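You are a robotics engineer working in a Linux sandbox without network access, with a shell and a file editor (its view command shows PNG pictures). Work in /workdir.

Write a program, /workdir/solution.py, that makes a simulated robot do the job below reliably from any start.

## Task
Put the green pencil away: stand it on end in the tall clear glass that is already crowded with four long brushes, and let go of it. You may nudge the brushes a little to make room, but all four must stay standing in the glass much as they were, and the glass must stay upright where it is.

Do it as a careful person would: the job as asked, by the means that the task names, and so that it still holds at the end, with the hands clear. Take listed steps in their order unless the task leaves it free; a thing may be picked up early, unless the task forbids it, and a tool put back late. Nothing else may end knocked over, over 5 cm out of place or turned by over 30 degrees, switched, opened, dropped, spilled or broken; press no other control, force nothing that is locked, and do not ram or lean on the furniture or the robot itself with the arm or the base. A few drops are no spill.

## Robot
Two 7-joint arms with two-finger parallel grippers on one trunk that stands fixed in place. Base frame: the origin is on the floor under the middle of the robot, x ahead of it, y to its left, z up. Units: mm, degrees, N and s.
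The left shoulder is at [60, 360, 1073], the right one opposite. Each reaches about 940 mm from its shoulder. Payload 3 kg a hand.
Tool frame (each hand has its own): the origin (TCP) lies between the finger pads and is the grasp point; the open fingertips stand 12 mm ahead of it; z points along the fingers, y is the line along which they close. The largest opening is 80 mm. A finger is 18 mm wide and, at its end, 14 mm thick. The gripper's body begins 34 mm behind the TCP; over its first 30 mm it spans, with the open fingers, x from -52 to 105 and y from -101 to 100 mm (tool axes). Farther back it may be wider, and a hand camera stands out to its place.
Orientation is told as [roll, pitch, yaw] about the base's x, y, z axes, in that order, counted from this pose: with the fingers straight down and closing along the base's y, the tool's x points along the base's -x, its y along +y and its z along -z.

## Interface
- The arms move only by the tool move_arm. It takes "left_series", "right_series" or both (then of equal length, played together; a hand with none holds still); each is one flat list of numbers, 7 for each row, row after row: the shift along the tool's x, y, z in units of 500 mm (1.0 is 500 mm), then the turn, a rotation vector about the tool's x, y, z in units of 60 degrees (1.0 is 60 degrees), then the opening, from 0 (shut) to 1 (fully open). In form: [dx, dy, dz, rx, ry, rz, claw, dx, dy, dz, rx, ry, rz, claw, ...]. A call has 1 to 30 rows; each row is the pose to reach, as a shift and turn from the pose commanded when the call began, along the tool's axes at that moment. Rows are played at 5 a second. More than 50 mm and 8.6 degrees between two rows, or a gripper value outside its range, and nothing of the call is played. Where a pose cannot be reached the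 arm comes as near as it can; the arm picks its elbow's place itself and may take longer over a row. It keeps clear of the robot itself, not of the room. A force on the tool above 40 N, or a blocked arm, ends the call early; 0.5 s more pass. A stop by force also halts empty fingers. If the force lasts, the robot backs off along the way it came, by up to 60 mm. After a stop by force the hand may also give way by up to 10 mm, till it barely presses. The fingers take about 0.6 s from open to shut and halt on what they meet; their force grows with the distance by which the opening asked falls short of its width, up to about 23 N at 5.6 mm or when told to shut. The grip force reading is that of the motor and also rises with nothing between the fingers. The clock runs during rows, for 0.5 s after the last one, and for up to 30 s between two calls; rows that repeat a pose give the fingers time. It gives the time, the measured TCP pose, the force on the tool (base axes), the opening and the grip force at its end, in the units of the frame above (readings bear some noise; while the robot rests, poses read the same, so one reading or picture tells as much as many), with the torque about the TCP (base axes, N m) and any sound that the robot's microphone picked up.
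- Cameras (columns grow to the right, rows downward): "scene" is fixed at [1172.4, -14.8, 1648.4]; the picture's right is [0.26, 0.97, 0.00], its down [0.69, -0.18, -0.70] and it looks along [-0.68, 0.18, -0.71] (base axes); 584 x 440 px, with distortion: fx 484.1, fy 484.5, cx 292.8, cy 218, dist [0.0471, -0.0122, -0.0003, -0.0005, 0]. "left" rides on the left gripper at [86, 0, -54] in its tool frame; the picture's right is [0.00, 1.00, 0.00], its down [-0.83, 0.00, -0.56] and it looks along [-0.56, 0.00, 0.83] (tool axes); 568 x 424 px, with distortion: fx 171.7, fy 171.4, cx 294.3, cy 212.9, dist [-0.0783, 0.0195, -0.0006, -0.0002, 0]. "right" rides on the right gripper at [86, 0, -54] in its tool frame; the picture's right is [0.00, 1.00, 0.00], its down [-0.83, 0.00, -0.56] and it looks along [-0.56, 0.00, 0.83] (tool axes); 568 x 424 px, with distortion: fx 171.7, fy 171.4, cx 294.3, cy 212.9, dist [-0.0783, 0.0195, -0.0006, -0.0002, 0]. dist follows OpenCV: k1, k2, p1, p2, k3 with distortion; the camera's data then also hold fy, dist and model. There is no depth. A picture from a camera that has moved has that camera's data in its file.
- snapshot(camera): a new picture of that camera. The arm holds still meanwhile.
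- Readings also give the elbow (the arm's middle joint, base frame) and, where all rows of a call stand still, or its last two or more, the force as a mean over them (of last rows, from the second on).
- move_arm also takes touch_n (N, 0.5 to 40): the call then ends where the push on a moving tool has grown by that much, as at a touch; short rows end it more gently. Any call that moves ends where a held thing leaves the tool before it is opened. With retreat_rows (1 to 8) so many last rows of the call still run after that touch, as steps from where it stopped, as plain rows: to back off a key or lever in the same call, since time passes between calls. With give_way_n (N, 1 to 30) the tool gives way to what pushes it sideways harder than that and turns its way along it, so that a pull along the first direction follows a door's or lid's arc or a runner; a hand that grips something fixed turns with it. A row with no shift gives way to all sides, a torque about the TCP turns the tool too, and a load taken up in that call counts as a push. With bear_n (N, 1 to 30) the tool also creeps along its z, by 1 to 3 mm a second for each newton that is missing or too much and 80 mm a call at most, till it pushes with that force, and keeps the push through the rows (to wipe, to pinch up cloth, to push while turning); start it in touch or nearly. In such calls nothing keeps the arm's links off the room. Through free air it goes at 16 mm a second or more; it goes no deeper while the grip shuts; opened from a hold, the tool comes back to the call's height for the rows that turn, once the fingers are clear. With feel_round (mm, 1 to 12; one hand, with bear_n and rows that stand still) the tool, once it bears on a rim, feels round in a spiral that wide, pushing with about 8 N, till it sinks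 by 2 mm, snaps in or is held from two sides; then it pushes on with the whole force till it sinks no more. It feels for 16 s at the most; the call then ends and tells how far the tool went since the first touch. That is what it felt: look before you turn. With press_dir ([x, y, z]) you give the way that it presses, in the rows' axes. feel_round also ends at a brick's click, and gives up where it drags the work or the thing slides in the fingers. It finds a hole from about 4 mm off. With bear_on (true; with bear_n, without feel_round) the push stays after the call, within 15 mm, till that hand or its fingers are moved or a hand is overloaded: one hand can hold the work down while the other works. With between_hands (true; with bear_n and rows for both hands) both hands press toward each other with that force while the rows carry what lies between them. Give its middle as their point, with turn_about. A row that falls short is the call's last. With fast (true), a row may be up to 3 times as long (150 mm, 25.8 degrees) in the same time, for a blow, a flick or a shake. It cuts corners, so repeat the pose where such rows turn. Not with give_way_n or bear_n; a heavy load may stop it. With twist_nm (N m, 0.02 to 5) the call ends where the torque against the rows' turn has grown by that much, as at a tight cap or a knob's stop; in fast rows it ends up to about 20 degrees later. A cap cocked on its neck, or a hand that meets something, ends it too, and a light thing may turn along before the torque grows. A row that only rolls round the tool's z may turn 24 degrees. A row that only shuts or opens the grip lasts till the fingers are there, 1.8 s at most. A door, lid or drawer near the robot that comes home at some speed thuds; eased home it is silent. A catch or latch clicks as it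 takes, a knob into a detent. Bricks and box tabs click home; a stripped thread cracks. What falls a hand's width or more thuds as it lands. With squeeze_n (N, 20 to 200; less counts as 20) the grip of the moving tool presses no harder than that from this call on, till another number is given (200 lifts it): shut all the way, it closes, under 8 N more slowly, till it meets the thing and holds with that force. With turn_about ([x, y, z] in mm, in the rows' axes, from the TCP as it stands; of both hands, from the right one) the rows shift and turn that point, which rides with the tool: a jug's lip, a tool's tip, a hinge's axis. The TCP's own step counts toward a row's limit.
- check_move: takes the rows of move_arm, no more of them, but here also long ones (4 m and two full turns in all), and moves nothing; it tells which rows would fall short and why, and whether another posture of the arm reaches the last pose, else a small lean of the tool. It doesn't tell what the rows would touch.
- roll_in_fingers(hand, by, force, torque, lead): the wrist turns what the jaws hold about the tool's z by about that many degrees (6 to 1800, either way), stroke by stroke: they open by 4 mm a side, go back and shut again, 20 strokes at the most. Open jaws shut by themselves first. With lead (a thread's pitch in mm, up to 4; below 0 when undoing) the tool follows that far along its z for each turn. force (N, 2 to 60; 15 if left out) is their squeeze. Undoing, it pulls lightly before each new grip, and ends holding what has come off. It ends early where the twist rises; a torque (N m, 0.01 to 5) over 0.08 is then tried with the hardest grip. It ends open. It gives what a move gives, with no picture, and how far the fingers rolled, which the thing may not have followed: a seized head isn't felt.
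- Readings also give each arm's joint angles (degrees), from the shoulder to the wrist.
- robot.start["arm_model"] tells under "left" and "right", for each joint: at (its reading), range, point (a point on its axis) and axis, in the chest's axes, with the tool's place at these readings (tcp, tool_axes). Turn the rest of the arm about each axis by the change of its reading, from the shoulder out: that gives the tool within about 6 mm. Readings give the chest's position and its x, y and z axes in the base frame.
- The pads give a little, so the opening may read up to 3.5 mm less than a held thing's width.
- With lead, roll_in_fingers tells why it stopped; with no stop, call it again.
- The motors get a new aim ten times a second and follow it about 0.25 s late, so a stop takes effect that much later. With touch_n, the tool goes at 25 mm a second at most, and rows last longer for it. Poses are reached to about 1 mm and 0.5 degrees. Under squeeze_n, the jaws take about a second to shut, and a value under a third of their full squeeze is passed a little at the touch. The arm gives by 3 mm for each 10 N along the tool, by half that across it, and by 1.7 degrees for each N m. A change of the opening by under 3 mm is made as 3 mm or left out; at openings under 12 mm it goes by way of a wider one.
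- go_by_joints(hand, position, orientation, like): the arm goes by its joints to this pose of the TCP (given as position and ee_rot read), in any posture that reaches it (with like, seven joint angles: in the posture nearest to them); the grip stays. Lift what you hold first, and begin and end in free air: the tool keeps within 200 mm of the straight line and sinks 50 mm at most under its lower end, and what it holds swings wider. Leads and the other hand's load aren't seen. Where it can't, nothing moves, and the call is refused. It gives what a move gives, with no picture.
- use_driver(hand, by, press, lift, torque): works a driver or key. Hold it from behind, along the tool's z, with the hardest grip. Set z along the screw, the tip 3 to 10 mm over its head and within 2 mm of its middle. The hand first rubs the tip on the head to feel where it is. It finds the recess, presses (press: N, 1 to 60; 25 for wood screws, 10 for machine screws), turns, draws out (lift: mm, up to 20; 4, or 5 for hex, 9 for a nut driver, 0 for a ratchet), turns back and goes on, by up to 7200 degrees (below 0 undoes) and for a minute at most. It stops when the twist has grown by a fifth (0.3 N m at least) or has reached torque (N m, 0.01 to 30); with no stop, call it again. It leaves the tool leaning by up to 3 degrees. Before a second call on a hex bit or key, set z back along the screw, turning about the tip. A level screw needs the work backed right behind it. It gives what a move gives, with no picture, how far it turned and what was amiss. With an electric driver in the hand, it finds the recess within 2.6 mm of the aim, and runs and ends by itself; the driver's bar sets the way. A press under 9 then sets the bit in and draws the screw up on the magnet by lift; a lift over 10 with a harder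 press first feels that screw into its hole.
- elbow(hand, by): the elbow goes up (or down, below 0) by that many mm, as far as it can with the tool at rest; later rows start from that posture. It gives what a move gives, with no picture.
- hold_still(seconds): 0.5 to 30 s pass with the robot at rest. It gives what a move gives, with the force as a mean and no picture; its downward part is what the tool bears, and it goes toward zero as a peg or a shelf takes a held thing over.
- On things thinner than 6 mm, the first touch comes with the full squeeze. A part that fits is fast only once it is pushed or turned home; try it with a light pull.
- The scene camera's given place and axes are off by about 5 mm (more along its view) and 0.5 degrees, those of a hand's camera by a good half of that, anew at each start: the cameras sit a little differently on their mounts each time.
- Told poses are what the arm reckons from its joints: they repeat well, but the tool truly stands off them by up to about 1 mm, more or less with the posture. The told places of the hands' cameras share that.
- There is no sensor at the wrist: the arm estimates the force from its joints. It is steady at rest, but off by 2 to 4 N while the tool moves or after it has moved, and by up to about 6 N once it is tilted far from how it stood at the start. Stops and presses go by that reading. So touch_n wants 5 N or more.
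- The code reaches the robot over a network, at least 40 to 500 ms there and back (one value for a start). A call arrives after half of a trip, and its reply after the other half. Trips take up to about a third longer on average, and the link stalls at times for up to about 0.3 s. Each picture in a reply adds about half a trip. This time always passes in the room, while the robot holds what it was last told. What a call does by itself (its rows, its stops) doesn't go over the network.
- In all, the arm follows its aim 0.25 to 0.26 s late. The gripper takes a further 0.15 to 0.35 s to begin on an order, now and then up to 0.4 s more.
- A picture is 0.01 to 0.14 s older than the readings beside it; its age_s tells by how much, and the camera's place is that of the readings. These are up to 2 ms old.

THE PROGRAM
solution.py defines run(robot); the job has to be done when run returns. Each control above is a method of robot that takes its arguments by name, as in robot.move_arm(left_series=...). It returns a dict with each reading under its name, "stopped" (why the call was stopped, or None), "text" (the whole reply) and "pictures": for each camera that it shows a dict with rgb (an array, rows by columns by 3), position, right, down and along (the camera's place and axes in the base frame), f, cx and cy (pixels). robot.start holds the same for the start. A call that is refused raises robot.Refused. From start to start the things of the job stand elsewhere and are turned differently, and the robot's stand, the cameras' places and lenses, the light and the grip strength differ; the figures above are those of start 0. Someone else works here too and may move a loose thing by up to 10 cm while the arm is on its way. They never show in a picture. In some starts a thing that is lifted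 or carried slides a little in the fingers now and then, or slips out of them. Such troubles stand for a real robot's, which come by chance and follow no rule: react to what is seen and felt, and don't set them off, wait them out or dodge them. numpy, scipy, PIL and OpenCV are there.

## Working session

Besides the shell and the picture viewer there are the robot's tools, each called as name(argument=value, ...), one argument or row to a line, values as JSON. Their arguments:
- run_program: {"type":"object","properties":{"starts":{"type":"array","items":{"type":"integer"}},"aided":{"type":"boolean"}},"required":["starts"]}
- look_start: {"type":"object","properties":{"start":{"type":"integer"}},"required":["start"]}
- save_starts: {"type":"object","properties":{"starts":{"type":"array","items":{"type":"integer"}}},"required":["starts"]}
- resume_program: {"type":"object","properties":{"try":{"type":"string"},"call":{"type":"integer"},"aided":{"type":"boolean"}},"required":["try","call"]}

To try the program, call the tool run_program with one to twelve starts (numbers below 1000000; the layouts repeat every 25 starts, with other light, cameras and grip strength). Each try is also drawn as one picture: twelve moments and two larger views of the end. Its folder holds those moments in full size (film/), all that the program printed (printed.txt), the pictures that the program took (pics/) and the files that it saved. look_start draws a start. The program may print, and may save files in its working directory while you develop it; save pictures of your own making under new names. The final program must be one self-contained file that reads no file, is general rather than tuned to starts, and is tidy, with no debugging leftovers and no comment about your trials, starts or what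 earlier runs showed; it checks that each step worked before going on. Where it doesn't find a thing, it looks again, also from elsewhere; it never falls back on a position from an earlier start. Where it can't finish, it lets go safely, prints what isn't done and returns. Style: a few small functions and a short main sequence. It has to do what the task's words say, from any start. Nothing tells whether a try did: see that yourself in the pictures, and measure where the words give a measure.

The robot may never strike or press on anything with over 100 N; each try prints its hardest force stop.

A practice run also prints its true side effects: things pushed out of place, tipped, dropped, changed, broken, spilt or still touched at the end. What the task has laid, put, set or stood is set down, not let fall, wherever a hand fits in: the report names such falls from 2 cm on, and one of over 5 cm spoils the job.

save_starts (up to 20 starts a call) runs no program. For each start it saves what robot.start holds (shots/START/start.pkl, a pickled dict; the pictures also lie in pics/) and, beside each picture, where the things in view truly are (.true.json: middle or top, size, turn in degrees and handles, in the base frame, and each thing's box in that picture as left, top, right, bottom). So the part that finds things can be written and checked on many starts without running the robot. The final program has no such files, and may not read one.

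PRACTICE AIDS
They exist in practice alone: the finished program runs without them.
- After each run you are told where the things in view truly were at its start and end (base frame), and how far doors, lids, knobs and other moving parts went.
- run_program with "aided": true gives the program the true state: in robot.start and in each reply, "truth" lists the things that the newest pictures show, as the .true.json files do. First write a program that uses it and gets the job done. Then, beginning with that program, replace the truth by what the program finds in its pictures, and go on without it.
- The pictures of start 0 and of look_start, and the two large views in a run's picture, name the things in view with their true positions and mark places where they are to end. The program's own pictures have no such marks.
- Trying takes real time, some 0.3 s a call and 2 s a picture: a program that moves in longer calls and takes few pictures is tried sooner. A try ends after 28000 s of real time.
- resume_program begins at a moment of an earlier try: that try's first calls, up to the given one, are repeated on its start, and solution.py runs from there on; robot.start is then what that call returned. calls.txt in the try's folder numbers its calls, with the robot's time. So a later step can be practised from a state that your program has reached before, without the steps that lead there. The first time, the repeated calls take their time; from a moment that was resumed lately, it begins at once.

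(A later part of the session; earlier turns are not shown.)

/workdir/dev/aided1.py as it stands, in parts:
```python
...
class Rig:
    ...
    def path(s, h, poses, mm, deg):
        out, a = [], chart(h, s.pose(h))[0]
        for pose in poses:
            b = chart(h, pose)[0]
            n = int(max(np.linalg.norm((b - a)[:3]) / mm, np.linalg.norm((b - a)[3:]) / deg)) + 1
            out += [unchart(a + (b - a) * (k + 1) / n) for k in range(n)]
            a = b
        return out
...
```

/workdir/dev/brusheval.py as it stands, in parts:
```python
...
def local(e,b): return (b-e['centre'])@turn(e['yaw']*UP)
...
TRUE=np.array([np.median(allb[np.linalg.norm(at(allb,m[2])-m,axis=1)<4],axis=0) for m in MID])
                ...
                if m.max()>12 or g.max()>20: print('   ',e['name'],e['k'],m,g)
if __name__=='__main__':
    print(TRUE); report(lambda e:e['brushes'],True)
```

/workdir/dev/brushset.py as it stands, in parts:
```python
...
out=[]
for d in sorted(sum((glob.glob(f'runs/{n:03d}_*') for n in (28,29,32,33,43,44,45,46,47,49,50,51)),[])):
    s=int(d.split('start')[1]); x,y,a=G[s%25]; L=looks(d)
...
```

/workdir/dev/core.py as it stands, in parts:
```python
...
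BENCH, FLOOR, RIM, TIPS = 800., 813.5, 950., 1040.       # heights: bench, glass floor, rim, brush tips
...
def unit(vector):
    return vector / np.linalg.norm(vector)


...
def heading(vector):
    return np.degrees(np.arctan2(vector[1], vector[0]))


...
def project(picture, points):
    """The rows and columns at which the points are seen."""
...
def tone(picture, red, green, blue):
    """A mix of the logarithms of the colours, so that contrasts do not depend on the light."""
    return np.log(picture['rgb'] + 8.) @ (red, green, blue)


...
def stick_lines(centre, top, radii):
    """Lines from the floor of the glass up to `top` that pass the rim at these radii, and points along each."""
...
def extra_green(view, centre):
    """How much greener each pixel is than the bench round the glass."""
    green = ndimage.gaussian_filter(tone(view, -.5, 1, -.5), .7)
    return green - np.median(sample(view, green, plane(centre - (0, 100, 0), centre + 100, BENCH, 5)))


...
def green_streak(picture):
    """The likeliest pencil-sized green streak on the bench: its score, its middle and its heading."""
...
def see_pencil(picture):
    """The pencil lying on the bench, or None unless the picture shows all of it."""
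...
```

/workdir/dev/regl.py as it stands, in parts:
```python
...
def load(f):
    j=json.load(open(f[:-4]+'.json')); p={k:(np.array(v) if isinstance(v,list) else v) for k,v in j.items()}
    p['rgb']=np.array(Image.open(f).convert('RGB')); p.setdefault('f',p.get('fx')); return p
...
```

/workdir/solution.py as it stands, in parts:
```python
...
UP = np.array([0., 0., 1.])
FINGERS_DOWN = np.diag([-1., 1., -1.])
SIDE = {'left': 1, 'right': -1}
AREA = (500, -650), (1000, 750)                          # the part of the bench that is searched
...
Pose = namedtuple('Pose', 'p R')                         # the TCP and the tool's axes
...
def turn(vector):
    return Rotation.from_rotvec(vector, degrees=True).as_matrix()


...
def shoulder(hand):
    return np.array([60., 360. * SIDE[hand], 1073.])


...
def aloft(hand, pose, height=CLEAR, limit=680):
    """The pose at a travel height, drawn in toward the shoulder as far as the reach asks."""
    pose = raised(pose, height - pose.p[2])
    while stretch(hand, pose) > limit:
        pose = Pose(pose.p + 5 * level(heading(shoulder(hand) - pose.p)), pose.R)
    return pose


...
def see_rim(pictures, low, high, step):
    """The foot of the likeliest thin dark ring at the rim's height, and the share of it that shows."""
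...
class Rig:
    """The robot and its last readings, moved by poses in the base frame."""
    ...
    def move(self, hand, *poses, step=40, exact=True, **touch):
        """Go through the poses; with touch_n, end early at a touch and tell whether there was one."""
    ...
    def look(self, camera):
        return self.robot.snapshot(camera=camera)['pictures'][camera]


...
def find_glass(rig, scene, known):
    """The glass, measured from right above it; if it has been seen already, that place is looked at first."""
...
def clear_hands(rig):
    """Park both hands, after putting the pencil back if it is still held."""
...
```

View /workdir/runs/053_start491/film.png

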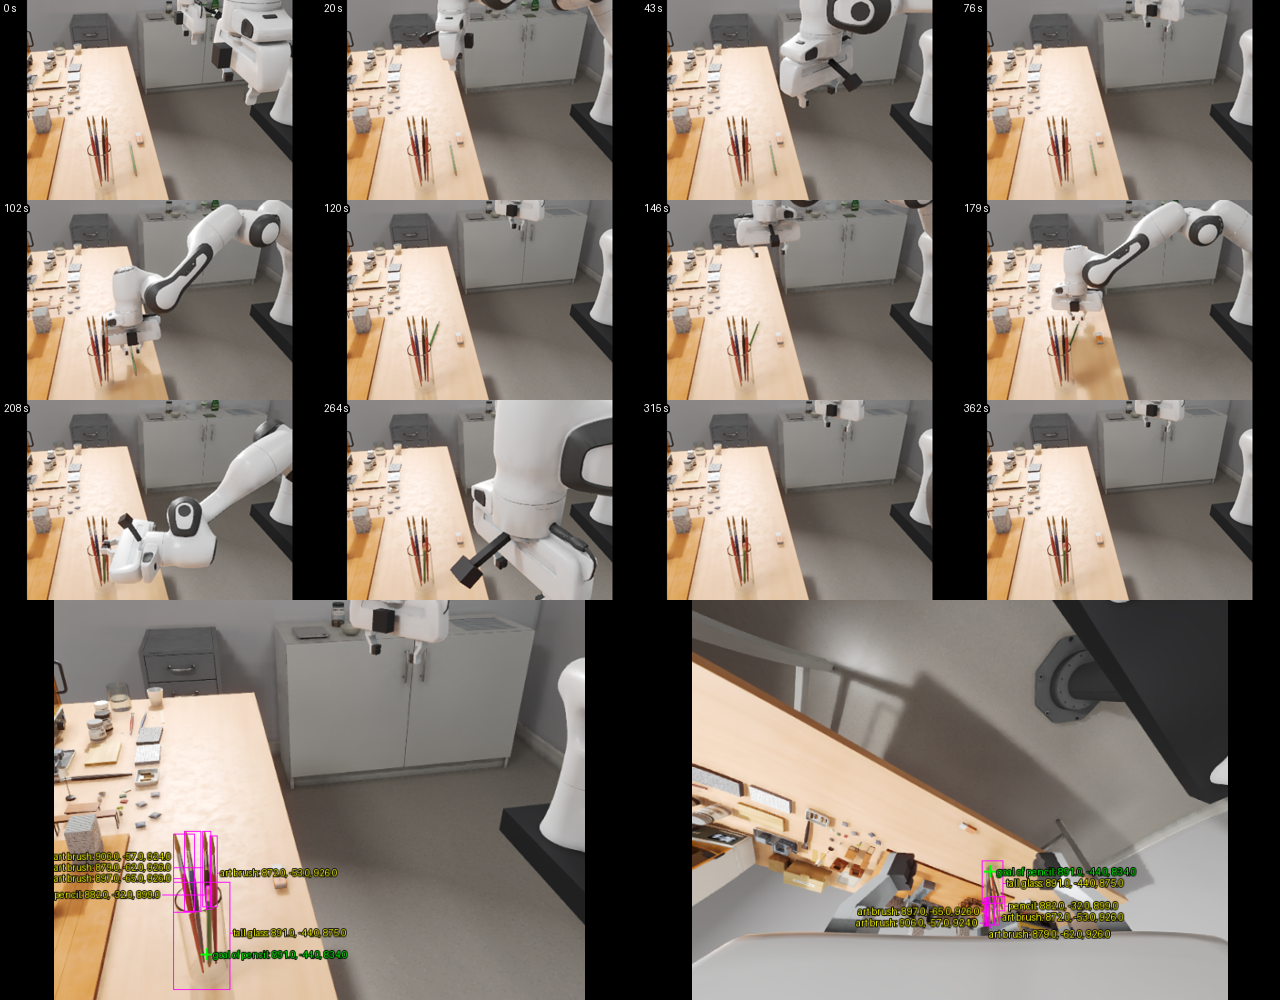

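```bash
cd /workdir; cat > dev/case494.py <<'EOF'
import sys,glob
sys.path.insert(0,'/workdir/dev')
from core import *
import core
from regl import load
d='runs/053_start494/pics/'
c=np.array([1026,-306,816.]); row=[]
core.AREA=((500,-650),(1150,750))
for f in sorted(glob.glob(d+'*.png')):
    if int(f.split('/')[-1][:3])<147: continue
    p=load(f); s,m,a=green_streak(p); pe=see_pencil(p)
    r,k=project(p,c).astype(int); print(f[-13:],p['position'],round(float(s),2),m,a,pe and (pe.end,heading(pe.along).round()),r,k)
    if 0<r<420 and 0<k<560 and len(row)<12 and (('scene' in f) or abs(p['position'][1]+300)<330):
        im=np.pad(p['rgb'],((80,80),(80,80),(0,0)))[r+80-55:r+80+55,k+80-55:k+80+55]
        row.append(cv2.resize(im,None,fx=3,fy=3,interpolation=cv2.INTER_CUBIC))
row+= [row[0]*0]*(12-len(row))
cv2.imwrite('dev/out.png',np.vstack([np.hstack(row[i:i+4]) for i in (0,4,8)])[...,::-1])
EOF
python3 dev/case494.py
```

```text
147_scene.png [1058.  296. 1568.] 0.63 [ 672. -294.  804.] 60 None 471 -18
149_right.png [ 714.  -86. 1180.] 0.98 [1038. -316.  804.] 171 (array([ 952., -303.,  804.]), np.float64(-9.0)) 227 381
151_right.png [ 679. -233. 1182.] 0.98 [1048. -314.  804.] 171 (array([ 955., -300.,  804.]), np.float64(-9.0)) 192 171
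153_right.png [ 822. -193. 1183.] 0.08 [ 740. -168.  804.] 15 None -204 357
155_right.png [ 752. -329. 1182.] 0.27 [776. -44. 804.] 78 None -249 144
158_right.png [ 602. -344. 1183.] 0.96 [1044. -310.  804.] 171 (array([ 956., -298.,  804.]), np.float64(-8.0)) 244 221
160_right.png [ 663. -208. 1182.] 0.99 [1046. -312.  804.] 171 (array([ 956., -299.,  804.]), np.float64(-9.0)) 173 442
/163_left.png [ 645.  -58. 1184.] 0.96 [1038. -314.  804.] 174 None 75 28
/166_left.png [ 641.   91. 1184.] 0.92 [1048. -316.  804.] 171 (array([ 960., -303.,  804.]), np.float64(-8.0)) 279 327
/168_left.png [ 772.   22. 1184.] 0.75 [ 720. -322.  804.] 81 None -242 665
171_right.png [ 716. -236. 1182.] 0.99 [1038. -310.  804.] 171 (array([ 953., -297.,  804.]), np.float64(-9.0)) 152 435
173_right.png [ 647. -370. 1183.] 0.92 [1046. -310.  804.] 171 (array([ 954., -296.,  804.]), np.float64(-9.0)) 240 241
176_right.png [ 798. -361. 1182.] 0.22 [676. -26. 804.] 114 None -77 167
/179_left.png [ 711.  193. 1185.] 0.29 [1142.  502.  804.] 99 None -2266 -1284
/181_left.png [ 653.  331. 1184.] 0.78 [ 800. -554.  804.] 99 None 299 226
/183_left.png [ 799.  313. 1185.] 0.81 [ 706. -506.  804.] 84 None 115 650
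187_right.png [ 726. -422. 1182.] 0.26 [1038. -602.  804.] 87 None -107 537
189_right.png [ 624. -532. 1183.] 0.91 [1048. -304.  804.] 171 (array([ 956., -291.,  804.]), np.float64(-8.0)) 263 323
191_right.png [ 770. -565. 1183.] 0.91 [1034. -298.  804.] 174 None 96 98
193_right.png [ 801. -315. 1183.] 0.15 [680. -82. 804.] 123 None -134 203
196_right.png [ 651. -332. 1182.] 0.95 [1042. -310.  804.] 171 (array([ 954., -297.,  804.]), np.float64(-9.0)) 231 222
198_right.png [ 709. -195. 1183.] 0.99 [1046. -314.  804.] 171 (array([ 953., -299.,  804.]), np.float64(-9.0)) 178 420
/201_left.png [ 742.  436. 1184.] 0.27 [1128.  548.  804.] 177 None -318264 -37200
/203_left.png [ 638.  544. 1185.] 0.68 [ 756. -284.  804.] 99 None 285 122
/206_left.png [ 783.  579. 1184.] 0.71 [1054. -340.  804.] 171 None 257 524
209_right.png [ 734. -256. 1181.] 0.98 [1040. -310.  804.] 171 (array([ 953., -297.,  804.]), np.float64(-9.0)) 136 435
211_right.png [ 663. -387. 1183.] 0.89 [1046. -310.  804.] 171 None 241 253
213_right.png [ 812. -383. 1184.] 0.25 [ 992. -300.  804.] 168 None -29 170
215_right.png [ 781. -581. 1182.] 0.89 [1026. -296.  804.] 171 None 111 107
218_right.png [ 638. -544. 1183.] 0.92 [1044. -302.  804.] 171 (array([ 954., -289.,  804.]), np.float64(-8.0)) 262 331
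220_right.png [ 740. -436. 1183.] 0.26 [1038. -602.  804.] 87 None -137 532
```

View /workdir/dev/out.png

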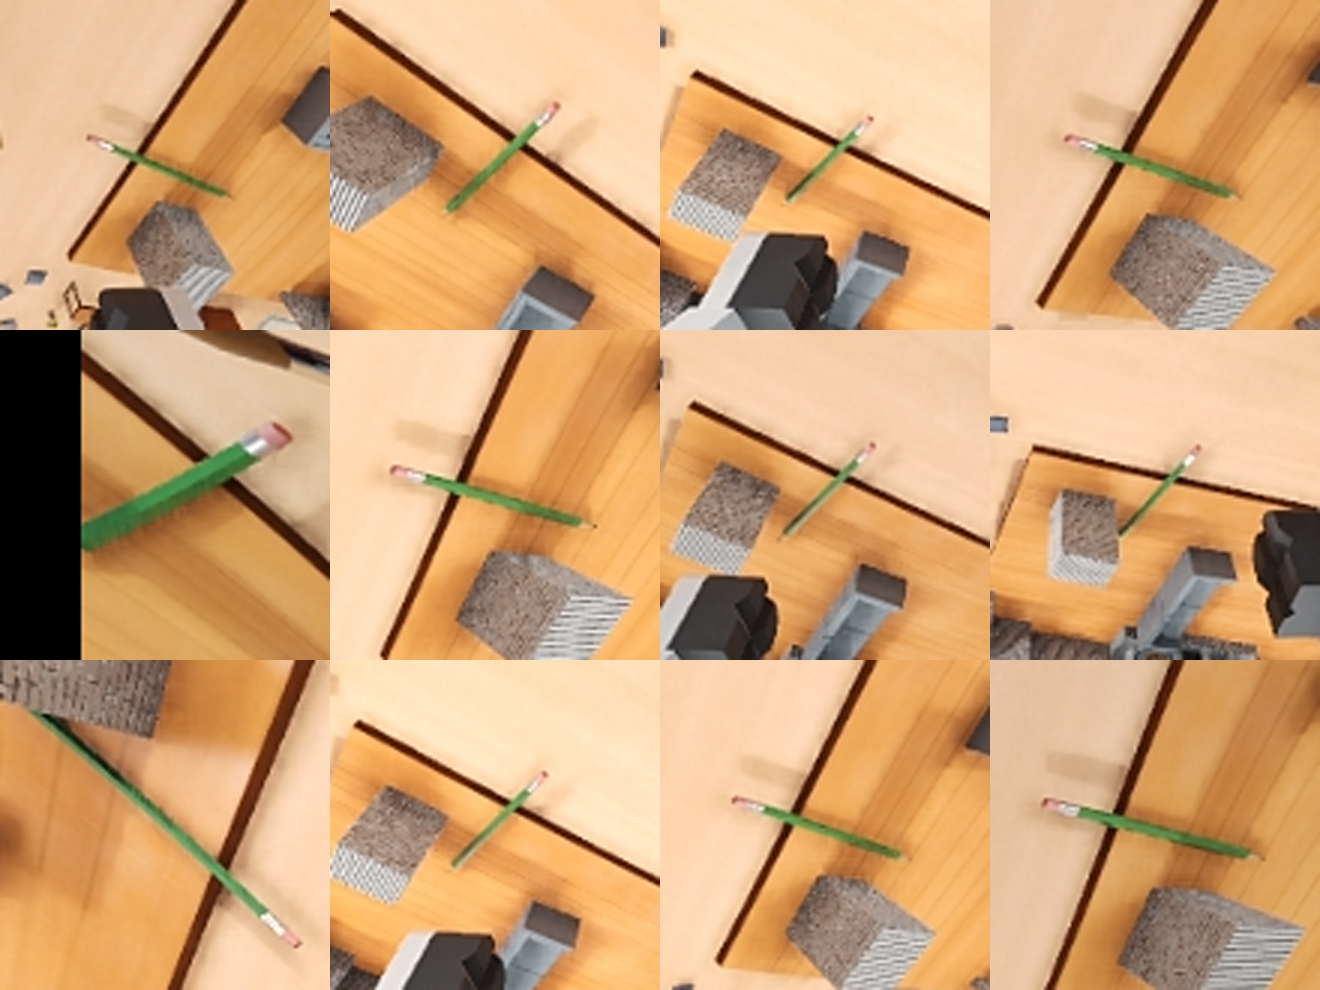

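```bash
cd /workdir; sed -i 's/(28,29,32,33,43,44,45,46,47,49,50,51)/(28,29,32,33,43,44,45,46,47,49,50,51,53)/' dev/brushset.py; cp dev/brushset.pkl dev/brushset_old.pkl; time python3 dev/brushset.py; ls -la dev/brushset.pkl
cat > dev/brushjoint.py <<'EOF'
import sys
sys.path.insert(0,'/workdir/dev')
from brusheval import *
import core
def lines_of(centre,lo,hi,n):
    lines,_=stick_lines(centre,TIPS,[23.5])
    return lines, lines[:, :1] + np.linspace(lo,hi,n)[:, None] * np.diff(lines, axis=1)
def joint(views,centre,tau=.3,keep=0.,half=4,lo=.25,hi=.95,n=24,weigh=1,rounds=2,scale=.6,rim=0,mask=1,size=15):
    lines,points=lines_of(centre,lo,hi,n)
    gains=[]
    for v in views:
        dark=ndimage.black_tophat(ndimage.gaussian_filter(tone(v,0,1,0),.5),size)
        img=np.interp(dark,(0,scale),(0,1))
        if mask: img=img*np.interp(extra_green(v,centre),(.12,.2),(1,0))
        rc=project(v,points)
        g=ndimage.map_coordinates(img-tau,rc,order=1)
        if weigh:
            w=np.linalg.norm(np.gradient(rc,axis=2),axis=0)*n/100
            g=g*w**weigh
        if rim:
            d=points-v['position']; at=v['position']+d*((RIM-v['position'][2])/d[...,2])[...,None]
            g=np.where(np.abs(np.linalg.norm((at-centre)[...,:2],axis=2)-31)<rim,np.minimum(g,0),g)
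        gains.append(g)
    gains=np.array(gains)
    def cover(i):
        return np.array([np.abs((points-v['position'])@unit(np.cross(*(lines[i]-v['position']))))<half for v in views]), np.linalg.norm(points-points[i],axis=2)[:,8:].min(1)<6
    chosen=[];cov=[];sc=[]
    for step in range(4*(1+rounds)):
        if len(chosen)==4: chosen.pop(0);cov.pop(0);sc.pop(0)
        c=np.any([a for a,b in cov],axis=0) if cov else False
        s=np.where(c&(gains>0),gains*keep,gains).mean((0,2))
        for a,b in cov: s[b]=-9
        i=s.argmax(); chosen.append(i); cov.append(cover(i)); sc.append(s[i])
    joint.scores=sc
    return lines[chosen]
def errs(e,b):
    b=local(e,b); d=np.linalg.norm(TRUE[:,None,1]-b[None,:,1],axis=2)+np.linalg.norm(TRUE[:,None,0]-b[None,:,0],axis=2)/2
    from scipy.optimize import linear_sum_assignment as lsa
    i,j=lsa(d); foot=np.full(4,99.);tip=foot.copy()
    foot[i]=np.linalg.norm(TRUE[i,0]-b[j,0],axis=1); tip[i]=np.linalg.norm(TRUE[i,1]-b[j,1],axis=1)
    return foot,tip
def rep(f,sel,tag='',loud=False):
    E=[errs(e,f(e)) for e in sel]; F=np.array([a for a,b in E]); T=np.array([b for a,b in E])
    print(tag,len(sel),'foot mean',F.mean(0),'>10:',(F>10).sum(0),'| tip mean',T.mean(0),'>10:',(T>10).sum(0),'max',T.max(0),flush=True)
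    if loud:
        for e,a,b in zip(sel,F,T):
            if a.max()>10 or b.max()>10: print('   ',e['name'],a,b)
FIRST=[e for e in S if not e['last']]; LAST=[e for e in S if e['last']]
if __name__=='__main__':
    np.set_printoptions(precision=1)
    if sys.argv[1]=='old': print(TRUE); rep(lambda e:e['brushes'],FIRST,'v13',True)
    else:
        for kw in eval(sys.argv[1]): rep(lambda e:joint(e['views'],e['centre'],**kw),FIRST,str(kw),len(sys.argv)>2)
EOF
python3 dev/brushjoint.py old
```

```text
skip runs/028_start110 0
skip runs/032_start29 0
skip runs/053_start491 2
245
-rw-r--r-- 1 agent agent 720439315 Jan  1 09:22 dev/brushset.pkl
[[[  12.6    4.4  813.5]
  [  28.8    9.  1040. ]]

 [[   6.5   11.1  813.5]
  [  21.2   22.5 1040. ]]

 [[  -4.6   13.4  813.5]
  [  -2.6   29.5 1040. ]]

 [[  -9.4   -6.3  813.5]
  [ -15.8   35.8 1040. ]]]
v13 126 foot mean [3.8 3.7 4.5 5.2] >10: [ 7  4 10 17] | tip mean [2.8 2.7 3.2 3.4] >10: [0 0 1 7] max [ 9.   9.8 10.4 16.8]
    runs/028_start109 [10.5  4.1  7.2  5.1] [6.7 2.5 6.6 4.7]
    runs/028_start111 [ 4.1 11.1  9.3  4.4] [5.1 7.3 3.3 3.5]
    runs/028_start113 [11.   2.7  3.1  1.9] [7.4 1.1 4.7 1.7]
    runs/029_start16 [ 4.5  6.4  6.3 15.7] [ 3.   5.7  7.8 13.6]
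    runs/029_start16 [ 4.5  1.1  2.3 11.5] [3.  1.  7.7 5.3]
    runs/029_start19 [ 8.2  3.9 13.4  2.9] [6.  3.3 2.4 1.3]
    runs/029_start22 [ 1.4  4.6 12.4  3.9] [1.4 3.4 1.  2.2]
    runs/032_start46 [ 1.5  8.6 11.9 12.5] [1.  6.1 7.  5.3]
    runs/032_start48 [ 4.1  1.1  4.5 26.3] [ 2.4  0.3  0.7 14.9]
    runs/032_start55 [ 4.5  3.5  5.3 12.2] [3.  2.6 4.1 7. ]
    runs/032_start91 [ 4.5  4.   2.3 11.5] [3.  3.1 7.7 5.3]
    runs/033_start302 [14.2  4.5 10.3  2. ] [5.2 2.9 6.6 3. ]
    runs/033_start305 [ 4.5  0.7  5.3 12.2] [3.  0.  4.1 7. ]
    runs/043_start405 [ 4.5  3.5  5.3 12.2] [3.  2.6 4.1 7. ]
    runs/043_start411 [ 1.6 11.4 10.5 11.3] [2.3 6.2 4.8 2.9]
    runs/044_start415 [ 1.3  4.  10.6  0.8] [1.3 2.6 8.9 1.1]
    runs/044_start416 [ 8.2  6.4  2.3 11.5] [ 5.6  5.7 10.4  5.3]
    runs/044_start421 [ 2.6  8.6 11.9  4.1] [0.7 6.1 7.  2.8]
    runs/045_start438 [11.   2.7  2.6  5.2] [7.4 2.8 3.3 4.3]
    runs/045_start443 [10.   4.3  3.7  1.5] [6.5 2.4 2.6 1. ]
    runs/045_start444 [ 3.3 11.8  6.  21.9] [ 3.3  8.   5.  15.9]
    runs/045_start446 [ 1.5  8.6 11.9  8.8] [2.1 6.1 7.  2.7]
    runs/047_start461 [ 5.  11.1  7.5  3.7] [1.  2.5 0.8 2.1]
    runs/049_start462 [5.1 1.6 8.2 5.9] [ 3.   3.4  9.2 10.1]
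    runs/049_start463 [11.   3.6  2.6  1.9] [7.4 3.4 1.8 1.7]
    runs/049_start466 [ 8.2  6.4  7.5 11.5] [5.6 4.1 1.9 4.7]
    runs/050_start480 [ 1.6  4.5  5.3 12.2] [1.  2.6 4.1 7. ]
    runs/051_start483 [ 1.1  1.5  3.6 21.2] [ 1.4  2.6  3.4 13.5]
    runs/051_start486 [ 5.   3.4 11.4  5.3] [2.3 1.9 2.4 0.5]
    runs/053_start488 [11.   2.7  3.1  5.2] [7.4 1.1 4.7 4.3]
    runs/053_start491 [ 4.5  4.   5.1 12. ] [3.  3.1 8.6 6.5]
    runs/053_start493 [ 6.6  1.3  0.6 22.5] [ 4.8  1.8  0.1 14.7]
    runs/053_start494 [ 3.3  3.7 13.4  1.5] [0.8 2.1 2.4 1.4]
    runs/053_start496 [ 1.5  0.5  4.6 32. ] [ 2.1  1.2  1.8 16.8]
real	1m24.663s
user	1m12.807s
sys	0m10.479s
```

```bash
cd /workdir; rm dev/brushset_old.pkl; python3 - <<'EOF'
import pickle,numpy as np
S=pickle.load(open('dev/brushset.pkl','rb'))
print(S[0]['views'][0]['rgb'].dtype,S[0]['views'][0]['rgb'].shape)
EOF
(timeout 560 python3 dev/brushjoint.py "[dict(),dict(weigh=0),dict(rounds=0),dict(rim=3)]" > /tmp/a.txt 2>&1 &); timeout 560 python3 dev/brushjoint.py "[dict(keep=.3),dict(tau=.15),dict(lo=.1,n=28),dict(half=5.5)]" > /tmp/b.txt 2>&1; sleep 10; cat /tmp/a.txt /tmp/b.txt
```

```text
uint8 (424, 568, 3)
{} 126 foot mean [4.6 4.8 5.6 4.7] >10: [10  7 12  9] | tip mean [3.2 3.3 3.7 3.6] >10: [7 3 5 5] max [18.9 14.8 22.7 33.1]
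{'weigh': 0} 126 foot mean [4.8 4.8 4.2 6.1] >10: [11  8  4 17] | tip mean [3.8 3.6 3.  4.5] >10: [ 2  5  2 13] max [49.9 21.9 15.7 57.7]
{'rounds': 0} 126 foot mean [4.5 4.4 6.4 5.2] >10: [10  4 19 19] | tip mean [3.3 3.  3.7 3.8] >10: [7 3 5 6] max [18.9 18.1 22.7 33.1]
{'rim': 3} 126 foot mean [4.6 4.6 5.7 4.7] >10: [11  6 14 12] | tip mean [3.4 3.  3.8 3.7] >10: [7 2 8 6] max [20.8 17.4 22.7 27.8]
{'keep': 0.3} 126 foot mean [4.  4.2 5.5 4.4] >10: [ 7  4 17 11] | tip mean [3.  2.9 3.6 3.2] >10: [4 1 6 2] max [15.3 21.3 22.7 12.6]
{'tau': 0.15} 126 foot mean [7.4 6.8 6.8 5.7] >10: [20 17 20 18] | tip mean [4.8 4.3 4.5 4.6] >10: [15 12 11 11] max [24.5 23.5 25.3 38.2]
{'lo': 0.1, 'n': 28} 126 foot mean [3.8 3.7 4.9 4.2] >10: [ 7  2 13 10] | tip mean [2.8 2.7 3.5 3.4] >10: [2 1 5 7] max [12.9 20.2 22.7 22.5]
{'half': 5.5} 126 foot mean [5.4 4.8 5.9 4.8] >10: [16  9 16 12] | tip mean [3.8 3.1 4.  3.7] >10: [8 2 8 9] max [22.2 13.5 22.7 19.3]
```

```bash
cd /workdir; cat dev/core_v13.py > solution.py; cat >> solution.py <<'EOF'


def run(robot):
    rig = Rig(robot)
    clear_hands(rig)
    scene = rig.look('scene')
    point, score = see_rim([scene], *AREA, 2)
    if score < .28:
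        point = find_glass(rig, scene, None).centre
    hand, other = sorted(SIDE, key=lambda side: np.linalg.norm(point - shoulder(side)))
    rig.claw[hand] = 1.
    for wrist in range(110, -191, -30):
        yaw = heading(point - shoulder(hand)) + SIDE[hand] * wrist
        rig.move(hand, aloft(hand, Pose(point, turn(yaw * UP) @ FINGERS_DOWN)), exact=False)
        rig.look(hand)
        print(wrist, round(rig.now[hand + '_joint angles'][6]), end='; ')
EOF
cp solution.py dev/collect.py
```

```text
(no output)
```

run_program(
  starts=[493,496,483,444,48,466,16,491,462,405,494,488],
  aided=true,
)

```text
start 493: the program ran to its end; ended at 26 s after 25 calls; force stops 0; side effects: none; picture: runs/057_start493/film.png
truly, at the start (base frame, mm): pencil middle [697.0, -104.0, 804.0], turned -113.0 degrees; tall glass middle [741.0, 278.0, 875.0], turned -55.0 degrees; art brush middle [758.0, 265.0, 926.0], turned -36.0 degrees; art brush middle [763.0, 276.0, 926.0], turned -5.0 degrees; art brush middle [757.0, 293.0, 926.0], turned 43.0 degrees; art brush middle [745.0, 297.0, 924.0], turned 40.0 degrees
truly, at the end (base frame, mm): pencil middle [697.0, -104.0, 804.0], turned -113.0 degrees; tall glass middle [741.0, 278.0, 875.0], turned -55.0 degrees; art brush middle [758.0, 265.0, 926.0], turned -36.0 degrees; art brush middle [763.0, 276.0, 926.0], turned -5.0 degrees; art brush middle [757.0, 293.0, 926.0], turned 43.0 degrees; art brush middle [745.0, 297.0, 924.0], turned 40.0 degrees
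110 110; 80 80; 50 52; 20 23; -10 -7; -40 -36; -70 -64; -100 -94; -130 -123; -160 -151; -190 -180;

start 496: the program ran to its end; ended at 27 s after 25 calls; force stops 0; side effects: none; picture: runs/057_start496/film.png
truly, at the start (base frame, mm): pencil middle [922.0, -112.0, 804.0], turned 15.0 degrees; tall glass middle [894.0, 66.0, 875.0], turned -80.0 degrees; art brush middle [904.0, 47.0, 926.0], turned -62.0 degrees; art brush middle [913.0, 55.0, 926.0], turned -30.0 degrees; art brush middle [915.0, 73.0, 926.0], turned 17.0 degrees; art brush middle [906.0, 82.0, 924.0], turned 14.0 degrees
truly, at the end (base frame, mm): pencil middle [922.0, -112.0, 804.0], turned 15.0 degrees; tall glass middle [894.0, 66.0, 875.0], turned -80.0 degrees; art brush middle [904.0, 47.0, 926.0], turned -62.0 degrees; art brush middle [913.0, 55.0, 926.0], turned -30.0 degrees; art brush middle [915.0, 73.0, 926.0], turned 17.0 degrees; art brush middle [906.0, 82.0, 924.0], turned 14.0 degrees
110 112; 80 82; 50 53; 20 24; -10 -5; -40 -34; -70 -62; -100 -91; -130 -120; -160 -149; -190 -178;

start 483: the program ran to its end; ended at 32 s after 25 calls; force stops 0; side effects: none; picture: runs/057_start483/film.png
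truly, at the start (base frame, mm): pencil middle [668.0, -166.0, 804.0], turned 131.0 degrees; tall glass middle [810.0, 282.0, 875.0], turned 36.0 degrees; art brush middle [822.0, 299.0, 926.0], turned 54.0 degrees; art brush middle [811.0, 303.0, 926.0], turned 86.0 degrees; art brush middle [795.0, 298.0, 926.0], turned 134.0 degrees; art brush middle [790.0, 286.0, 924.0], turned 131.0 degrees
truly, at the end (base frame, mm): pencil middle [668.0, -166.0, 804.0], turned 131.0 degrees; tall glass middle [810.0, 282.0, 875.0], turned 36.0 degrees; art brush middle [822.0, 299.0, 926.0], turned 54.0 degrees; art brush middle [811.0, 303.0, 926.0], turned 86.0 degrees; art brush middle [795.0, 298.0, 926.0], turned 134.0 degrees; art brush middle [790.0, 286.0, 924.0], turned 131.0 degrees; foam board blank middle [970.0, 400.0, 805.0], turned -104.0 degrees; engraver emergency stop middle [1030.0, 425.0, 842.0], slid to 0.0 (shut 0.0, open 6.0); engraver hood middle [1089.0, 580.0, 1063.0], turned to -0.0 degrees (shut 0.0, open 135.0)
truly, parts that move: engraver emergency stop slides from 0 (shut) to 6 (open) mm: 0 at the start, 0 to 0 on the way, 0 at the end; engraver hood turns from 0 (shut) to 135 (open) degrees: -0 at the start, -0 to -0 on the way, -0 at the end
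110 110; 80 80; 50 51; 20 22; -10 -7; -40 -36; -70 -65; -100 -93; -130 -122; -160 -151; -190 -180;

start 444: the program ran to its end; ended at 26 s after 25 calls; force stops 0; side effects: none; picture: runs/057_start444/film.png
truly, at the start (base frame, mm): pencil middle [719.0, -295.0, 804.0], turned -135.0 degrees; tall glass middle [738.0, -170.0, 875.0], turned -130.0 degrees; art brush middle [730.0, -190.0, 926.0], turned -112.0 degrees; art brush middle [742.0, -191.0, 926.0], turned -80.0 degrees; art brush middle [757.0, -182.0, 926.0], turned -32.0 degrees; art brush middle [758.0, -169.0, 924.0], turned -35.0 degrees
truly, at the end (base frame, mm): pencil middle [719.0, -295.0, 804.0], turned -135.0 degrees; tall glass middle [738.0, -170.0, 875.0], turned -130.0 degrees; art brush middle [730.0, -190.0, 926.0], turned -112.0 degrees; art brush middle [742.0, -191.0, 926.0], turned -80.0 degrees; art brush middle [757.0, -182.0, 926.0], turned -32.0 degrees; art brush middle [758.0, -169.0, 924.0], turned -35.0 degrees; eraser middle [800.0, -439.0, 806.0], turned -90.0 degrees
110 111; 80 82; 50 52; 20 24; -10 -5; -40 -34; -70 -62; -100 -92; -130 -121; -160 -149; -190 -178;

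start 48: the program ran to its end; ended at 27 s after 25 calls; force stops 0; side effects: none; picture: runs/057_start48/film.png
truly, at the start (base frame, mm): pencil middle [798.0, -63.0, 804.0], turned -6.0 degrees; tall glass middle [801.0, 46.0, 875.0], turned -57.0 degrees; art brush middle [817.0, 33.0, 926.0], turned -39.0 degrees; art brush middle [822.0, 43.0, 926.0], turned -7.0 degrees; art brush middle [818.0, 60.0, 926.0], turned 41.0 degrees; art brush middle [806.0, 65.0, 924.0], turned 37.0 degrees
truly, at the end (base frame, mm): pencil middle [798.0, -63.0, 804.0], turned -6.0 degrees; tall glass middle [801.0, 46.0, 875.0], turned -57.0 degrees; art brush middle [817.0, 33.0, 926.0], turned -39.0 degrees; art brush middle [822.0, 43.0, 926.0], turned -7.0 degrees; art brush middle [818.0, 60.0, 926.0], turned 41.0 degrees; art brush middle [806.0, 65.0, 924.0], turned 37.0 degrees
110 112; 80 82; 50 54; 20 25; -10 -4; -40 -33; -70 -61; -100 -90; -130 -119; -160 -148; -190 -176;

start 466: the program ran to its end; ended at 26 s after 25 calls; force stops 0; side effects: none; picture: runs/057_start466/film.png
truly, at the start (base frame, mm): pencil middle [795.0, -154.0, 804.0], turned 92.0 degrees; tall glass middle [891.0, -44.0, 875.0], turned -173.0 degrees; art brush middle [872.0, -53.0, 926.0], turned -154.0 degrees; art brush middle [879.0, -62.0, 926.0], turned -123.0 degrees; art brush middle [897.0, -65.0, 926.0], turned -75.0 degrees; art brush middle [906.0, -57.0, 924.0], turned -78.0 degrees
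truly, at the end (base frame, mm): pencil middle [795.0, -154.0, 804.0], turned 92.0 degrees; tall glass middle [891.0, -44.0, 875.0], turned -173.0 degrees; art brush middle [872.0, -53.0, 926.0], turned -154.0 degrees; art brush middle [879.0, -62.0, 926.0], turned -123.0 degrees; art brush middle [897.0, -65.0, 926.0], turned -75.0 degrees; art brush middle [906.0, -57.0, 924.0], turned -78.0 degrees; eraser middle [759.0, -250.0, 806.0], turned -90.0 degrees
110 112; 80 82; 50 54; 20 24; -10 -5; -40 -33; -70 -62; -100 -91; -130 -120; -160 -148; -190 -178;

start 16: the program ran to its end; ended at 28 s after 25 calls; force stops 0; side effects: none; picture: runs/057_start16/film.png
truly, at the start (base frame, mm): pencil middle [795.0, -154.0, 804.0], turned 92.0 degrees; tall glass middle [891.0, -44.0, 875.0], turned -173.0 degrees; art brush middle [872.0, -53.0, 926.0], turned -154.0 degrees; art brush middle [879.0, -62.0, 926.0], turned -123.0 degrees; art brush middle [897.0, -65.0, 926.0], turned -75.0 degrees; art brush middle [906.0, -57.0, 924.0], turned -78.0 degrees
truly, at the end (base frame, mm): pencil middle [795.0, -154.0, 804.0], turned 92.0 degrees; tall glass middle [891.0, -44.0, 875.0], turned -173.0 degrees; art brush middle [872.0, -53.0, 926.0], turned -154.0 degrees; art brush middle [879.0, -62.0, 926.0], turned -123.0 degrees; art brush middle [897.0, -65.0, 926.0], turned -75.0 degrees; art brush middle [906.0, -57.0, 924.0], turned -78.0 degrees; eraser middle [759.0, -250.0, 806.0], turned -90.0 degrees
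110 112; 80 82; 50 54; 20 24; -10 -4; -40 -34; -70 -62; -100 -90; -130 -119; -160 -148; -190 -177;

start 491: the program ran to its end; ended at 28 s after 25 calls; force stops 0; side effects: none; picture: runs/057_start491/film.png
truly, at the start (base frame, mm): pencil middle [795.0, -154.0, 804.0], turned 92.0 degrees; tall glass middle [891.0, -44.0, 875.0], turned -173.0 degrees; art brush middle [872.0, -53.0, 926.0], turned -154.0 degrees; art brush middle [879.0, -62.0, 926.0], turned -123.0 degrees; art brush middle [897.0, -65.0, 926.0], turned -75.0 degrees; art brush middle [906.0, -57.0, 924.0], turned -78.0 degrees; eraser middle [759.0, -250.0, 806.0], turned -90.0 degrees
truly, at the end (base frame, mm): pencil middle [795.0, -154.0, 804.0], turned 92.0 degrees; tall glass middle [891.0, -44.0, 875.0], turned -173.0 degrees; art brush middle [872.0, -53.0, 926.0], turned -154.0 degrees; art brush middle [879.0, -62.0, 926.0], turned -123.0 degrees; art brush middle [897.0, -65.0, 926.0], turned -75.0 degrees; art brush middle [906.0, -57.0, 924.0], turned -78.0 degrees; eraser middle [759.0, -250.0, 806.0], turned -90.0 degrees
110 112; 80 82; 50 54; 20 24; -10 -4; -40 -33; -70 -62; -100 -90; -130 -120; -160 -148; -190 -176;

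start 462: the program ran to its end; ended at 29 s after 25 calls; force stops 0; side effects: none; picture: runs/057_start462/film.png
truly, at the start (base frame, mm): pencil middle [740.0, -20.0, 804.0], turned -9.0 degrees; tall glass middle [782.0, -84.0, 875.0], turned -2.0 degrees; art brush middle [802.0, -78.0, 926.0], turned 16.0 degrees; art brush middle [796.0, -68.0, 926.0], turned 48.0 degrees; art brush middle [780.0, -62.0, 926.0], turned 96.0 degrees; art brush middle [769.0, -69.0, 924.0], turned 92.0 degrees
truly, at the end (base frame, mm): pencil middle [740.0, -20.0, 804.0], turned -9.0 degrees; tall glass middle [782.0, -84.0, 875.0], turned -2.0 degrees; art brush middle [802.0, -78.0, 926.0], turned 16.0 degrees; art brush middle [796.0, -68.0, 926.0], turned 48.0 degrees; art brush middle [780.0, -62.0, 926.0], turned 96.0 degrees; art brush middle [769.0, -69.0, 924.0], turned 92.0 degrees; eraser middle [902.0, -300.0, 806.0], turned -90.0 degrees
110 112; 80 82; 50 53; 20 25; -10 -4; -40 -33; -70 -61; -100 -91; -130 -119; -160 -147; -190 -176;

start 405: the program ran to its end; ended at 34 s after 25 calls; force stops 0; side effects: none; picture: runs/057_start405/film.png
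truly, at the start (base frame, mm): pencil middle [698.0, 35.0, 804.0], turned 155.0 degrees; tall glass middle [762.0, -93.0, 875.0], turned 46.0 degrees; art brush middle [771.0, -74.0, 926.0], turned 64.0 degrees; art brush middle [760.0, -72.0, 926.0], turned 96.0 degrees; art brush middle [744.0, -80.0, 926.0], turned 144.0 degrees; art brush middle [742.0, -93.0, 924.0], turned 140.0 degrees
truly, at the end (base frame, mm): pencil middle [698.0, 35.0, 804.0], turned 155.0 degrees; tall glass middle [762.0, -93.0, 875.0], turned 46.0 degrees; art brush middle [771.0, -74.0, 926.0], turned 64.0 degrees; art brush middle [760.0, -72.0, 926.0], turned 96.0 degrees; art brush middle [744.0, -80.0, 926.0], turned 144.0 degrees; art brush middle [742.0, -93.0, 924.0], turned 140.0 degrees; eraser middle [809.0, -250.0, 806.0], turned -90.0 degrees
110 112; 80 82; 50 54; 20 24; -10 -4; -40 -33; -70 -62; -100 -91; -130 -120; -160 -148; -190 -177;

start 494: the program ran to its end; ended at 28 s after 25 calls; force stops 0; side effects: none; picture: runs/057_start494/film.png
truly, at the start (base frame, mm): pencil middle [719.0, -295.0, 804.0], turned -135.0 degrees; tall glass middle [738.0, -170.0, 875.0], turned -130.0 degrees; art brush middle [730.0, -189.0, 926.0], turned -111.0 degrees; art brush middle [742.0, -191.0, 926.0], turned -80.0 degrees; art brush middle [757.0, -182.0, 926.0], turned -32.0 degrees; art brush middle [758.0, -169.0, 924.0], turned -35.0 degrees
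truly, at the end (base frame, mm): pencil middle [719.0, -295.0, 804.0], turned -135.0 degrees; tall glass middle [738.0, -170.0, 875.0], turned -130.0 degrees; art brush middle [730.0, -189.0, 926.0], turned -111.0 degrees; art brush middle [742.0, -191.0, 926.0], turned -80.0 degrees; art brush middle [757.0, -182.0, 926.0], turned -32.0 degrees; art brush middle [758.0, -169.0, 924.0], turned -35.0 degrees; eraser middle [800.0, -439.0, 806.0], turned -90.0 degrees
110 111; 80 81; 50 53; 20 24; -10 -5; -40 -34; -70 -63; -100 -92; -130 -120; -160 -149; -190 -178;

start 488: the program ran to its end; ended at 27 s after 25 calls; force stops 0; side effects: none; picture: runs/057_start488/film.png
truly, at the start (base frame, mm): pencil middle [779.0, 81.0, 804.0], turned -48.0 degrees; tall glass middle [741.0, 231.0, 875.0], turned 65.0 degrees; art brush middle [744.0, 252.0, 926.0], turned 84.0 degrees; art brush middle [732.0, 251.0, 926.0], turned 115.0 degrees; art brush middle [720.0, 237.0, 926.0], turned 163.0 degrees; art brush middle [722.0, 225.0, 924.0], turned 160.0 degrees; eraser middle [714.0, -250.0, 806.0], turned -90.0 degrees
truly, at the end (base frame, mm): pencil middle [779.0, 81.0, 804.0], turned -48.0 degrees; tall glass middle [741.0, 231.0, 875.0], turned 65.0 degrees; art brush middle [744.0, 252.0, 926.0], turned 84.0 degrees; art brush middle [732.0, 251.0, 926.0], turned 115.0 degrees; art brush middle [720.0, 237.0, 926.0], turned 163.0 degrees; art brush middle [722.0, 225.0, 924.0], turned 160.0 degrees
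110 110; 80 81; 50 52; 20 23; -10 -6; -40 -35; -70 -64; -100 -92; -130 -121; -160 -150; -190 -179;
```

```bash
cd /workdir; cp dev/core_v12.py solution.py; ls -d runs/057*; ls runs/057_start493/pics
```

```text
runs/057_start16
runs/057_start405
runs/057_start444
runs/057_start462
runs/057_start466
runs/057_start48
runs/057_start483
runs/057_start488
runs/057_start491
runs/057_start493
runs/057_start494
runs/057_start496
000_left.json
000_left.png
000_right.json
000_right.png
000_scene.json
000_scene.png
003_scene.json
003_scene.png
005_left.json
005_left.png
008_left.json
008_left.png
010_left.json
010_left.png
012_left.json
012_left.png
015_left.json
015_left.png
017_left.json
017_left.png
019_left.json
019_left.png
022_left.json
022_left.png
024_left.json
024_left.png
026_left.json
026_left.png
029_left.json
029_left.png
```

```bash
cd /workdir; sed -i "s/^        print(wrist, round.*$//" dev/collect.py; cp dev/collect.py solution.py
```

```text
(no output)
```

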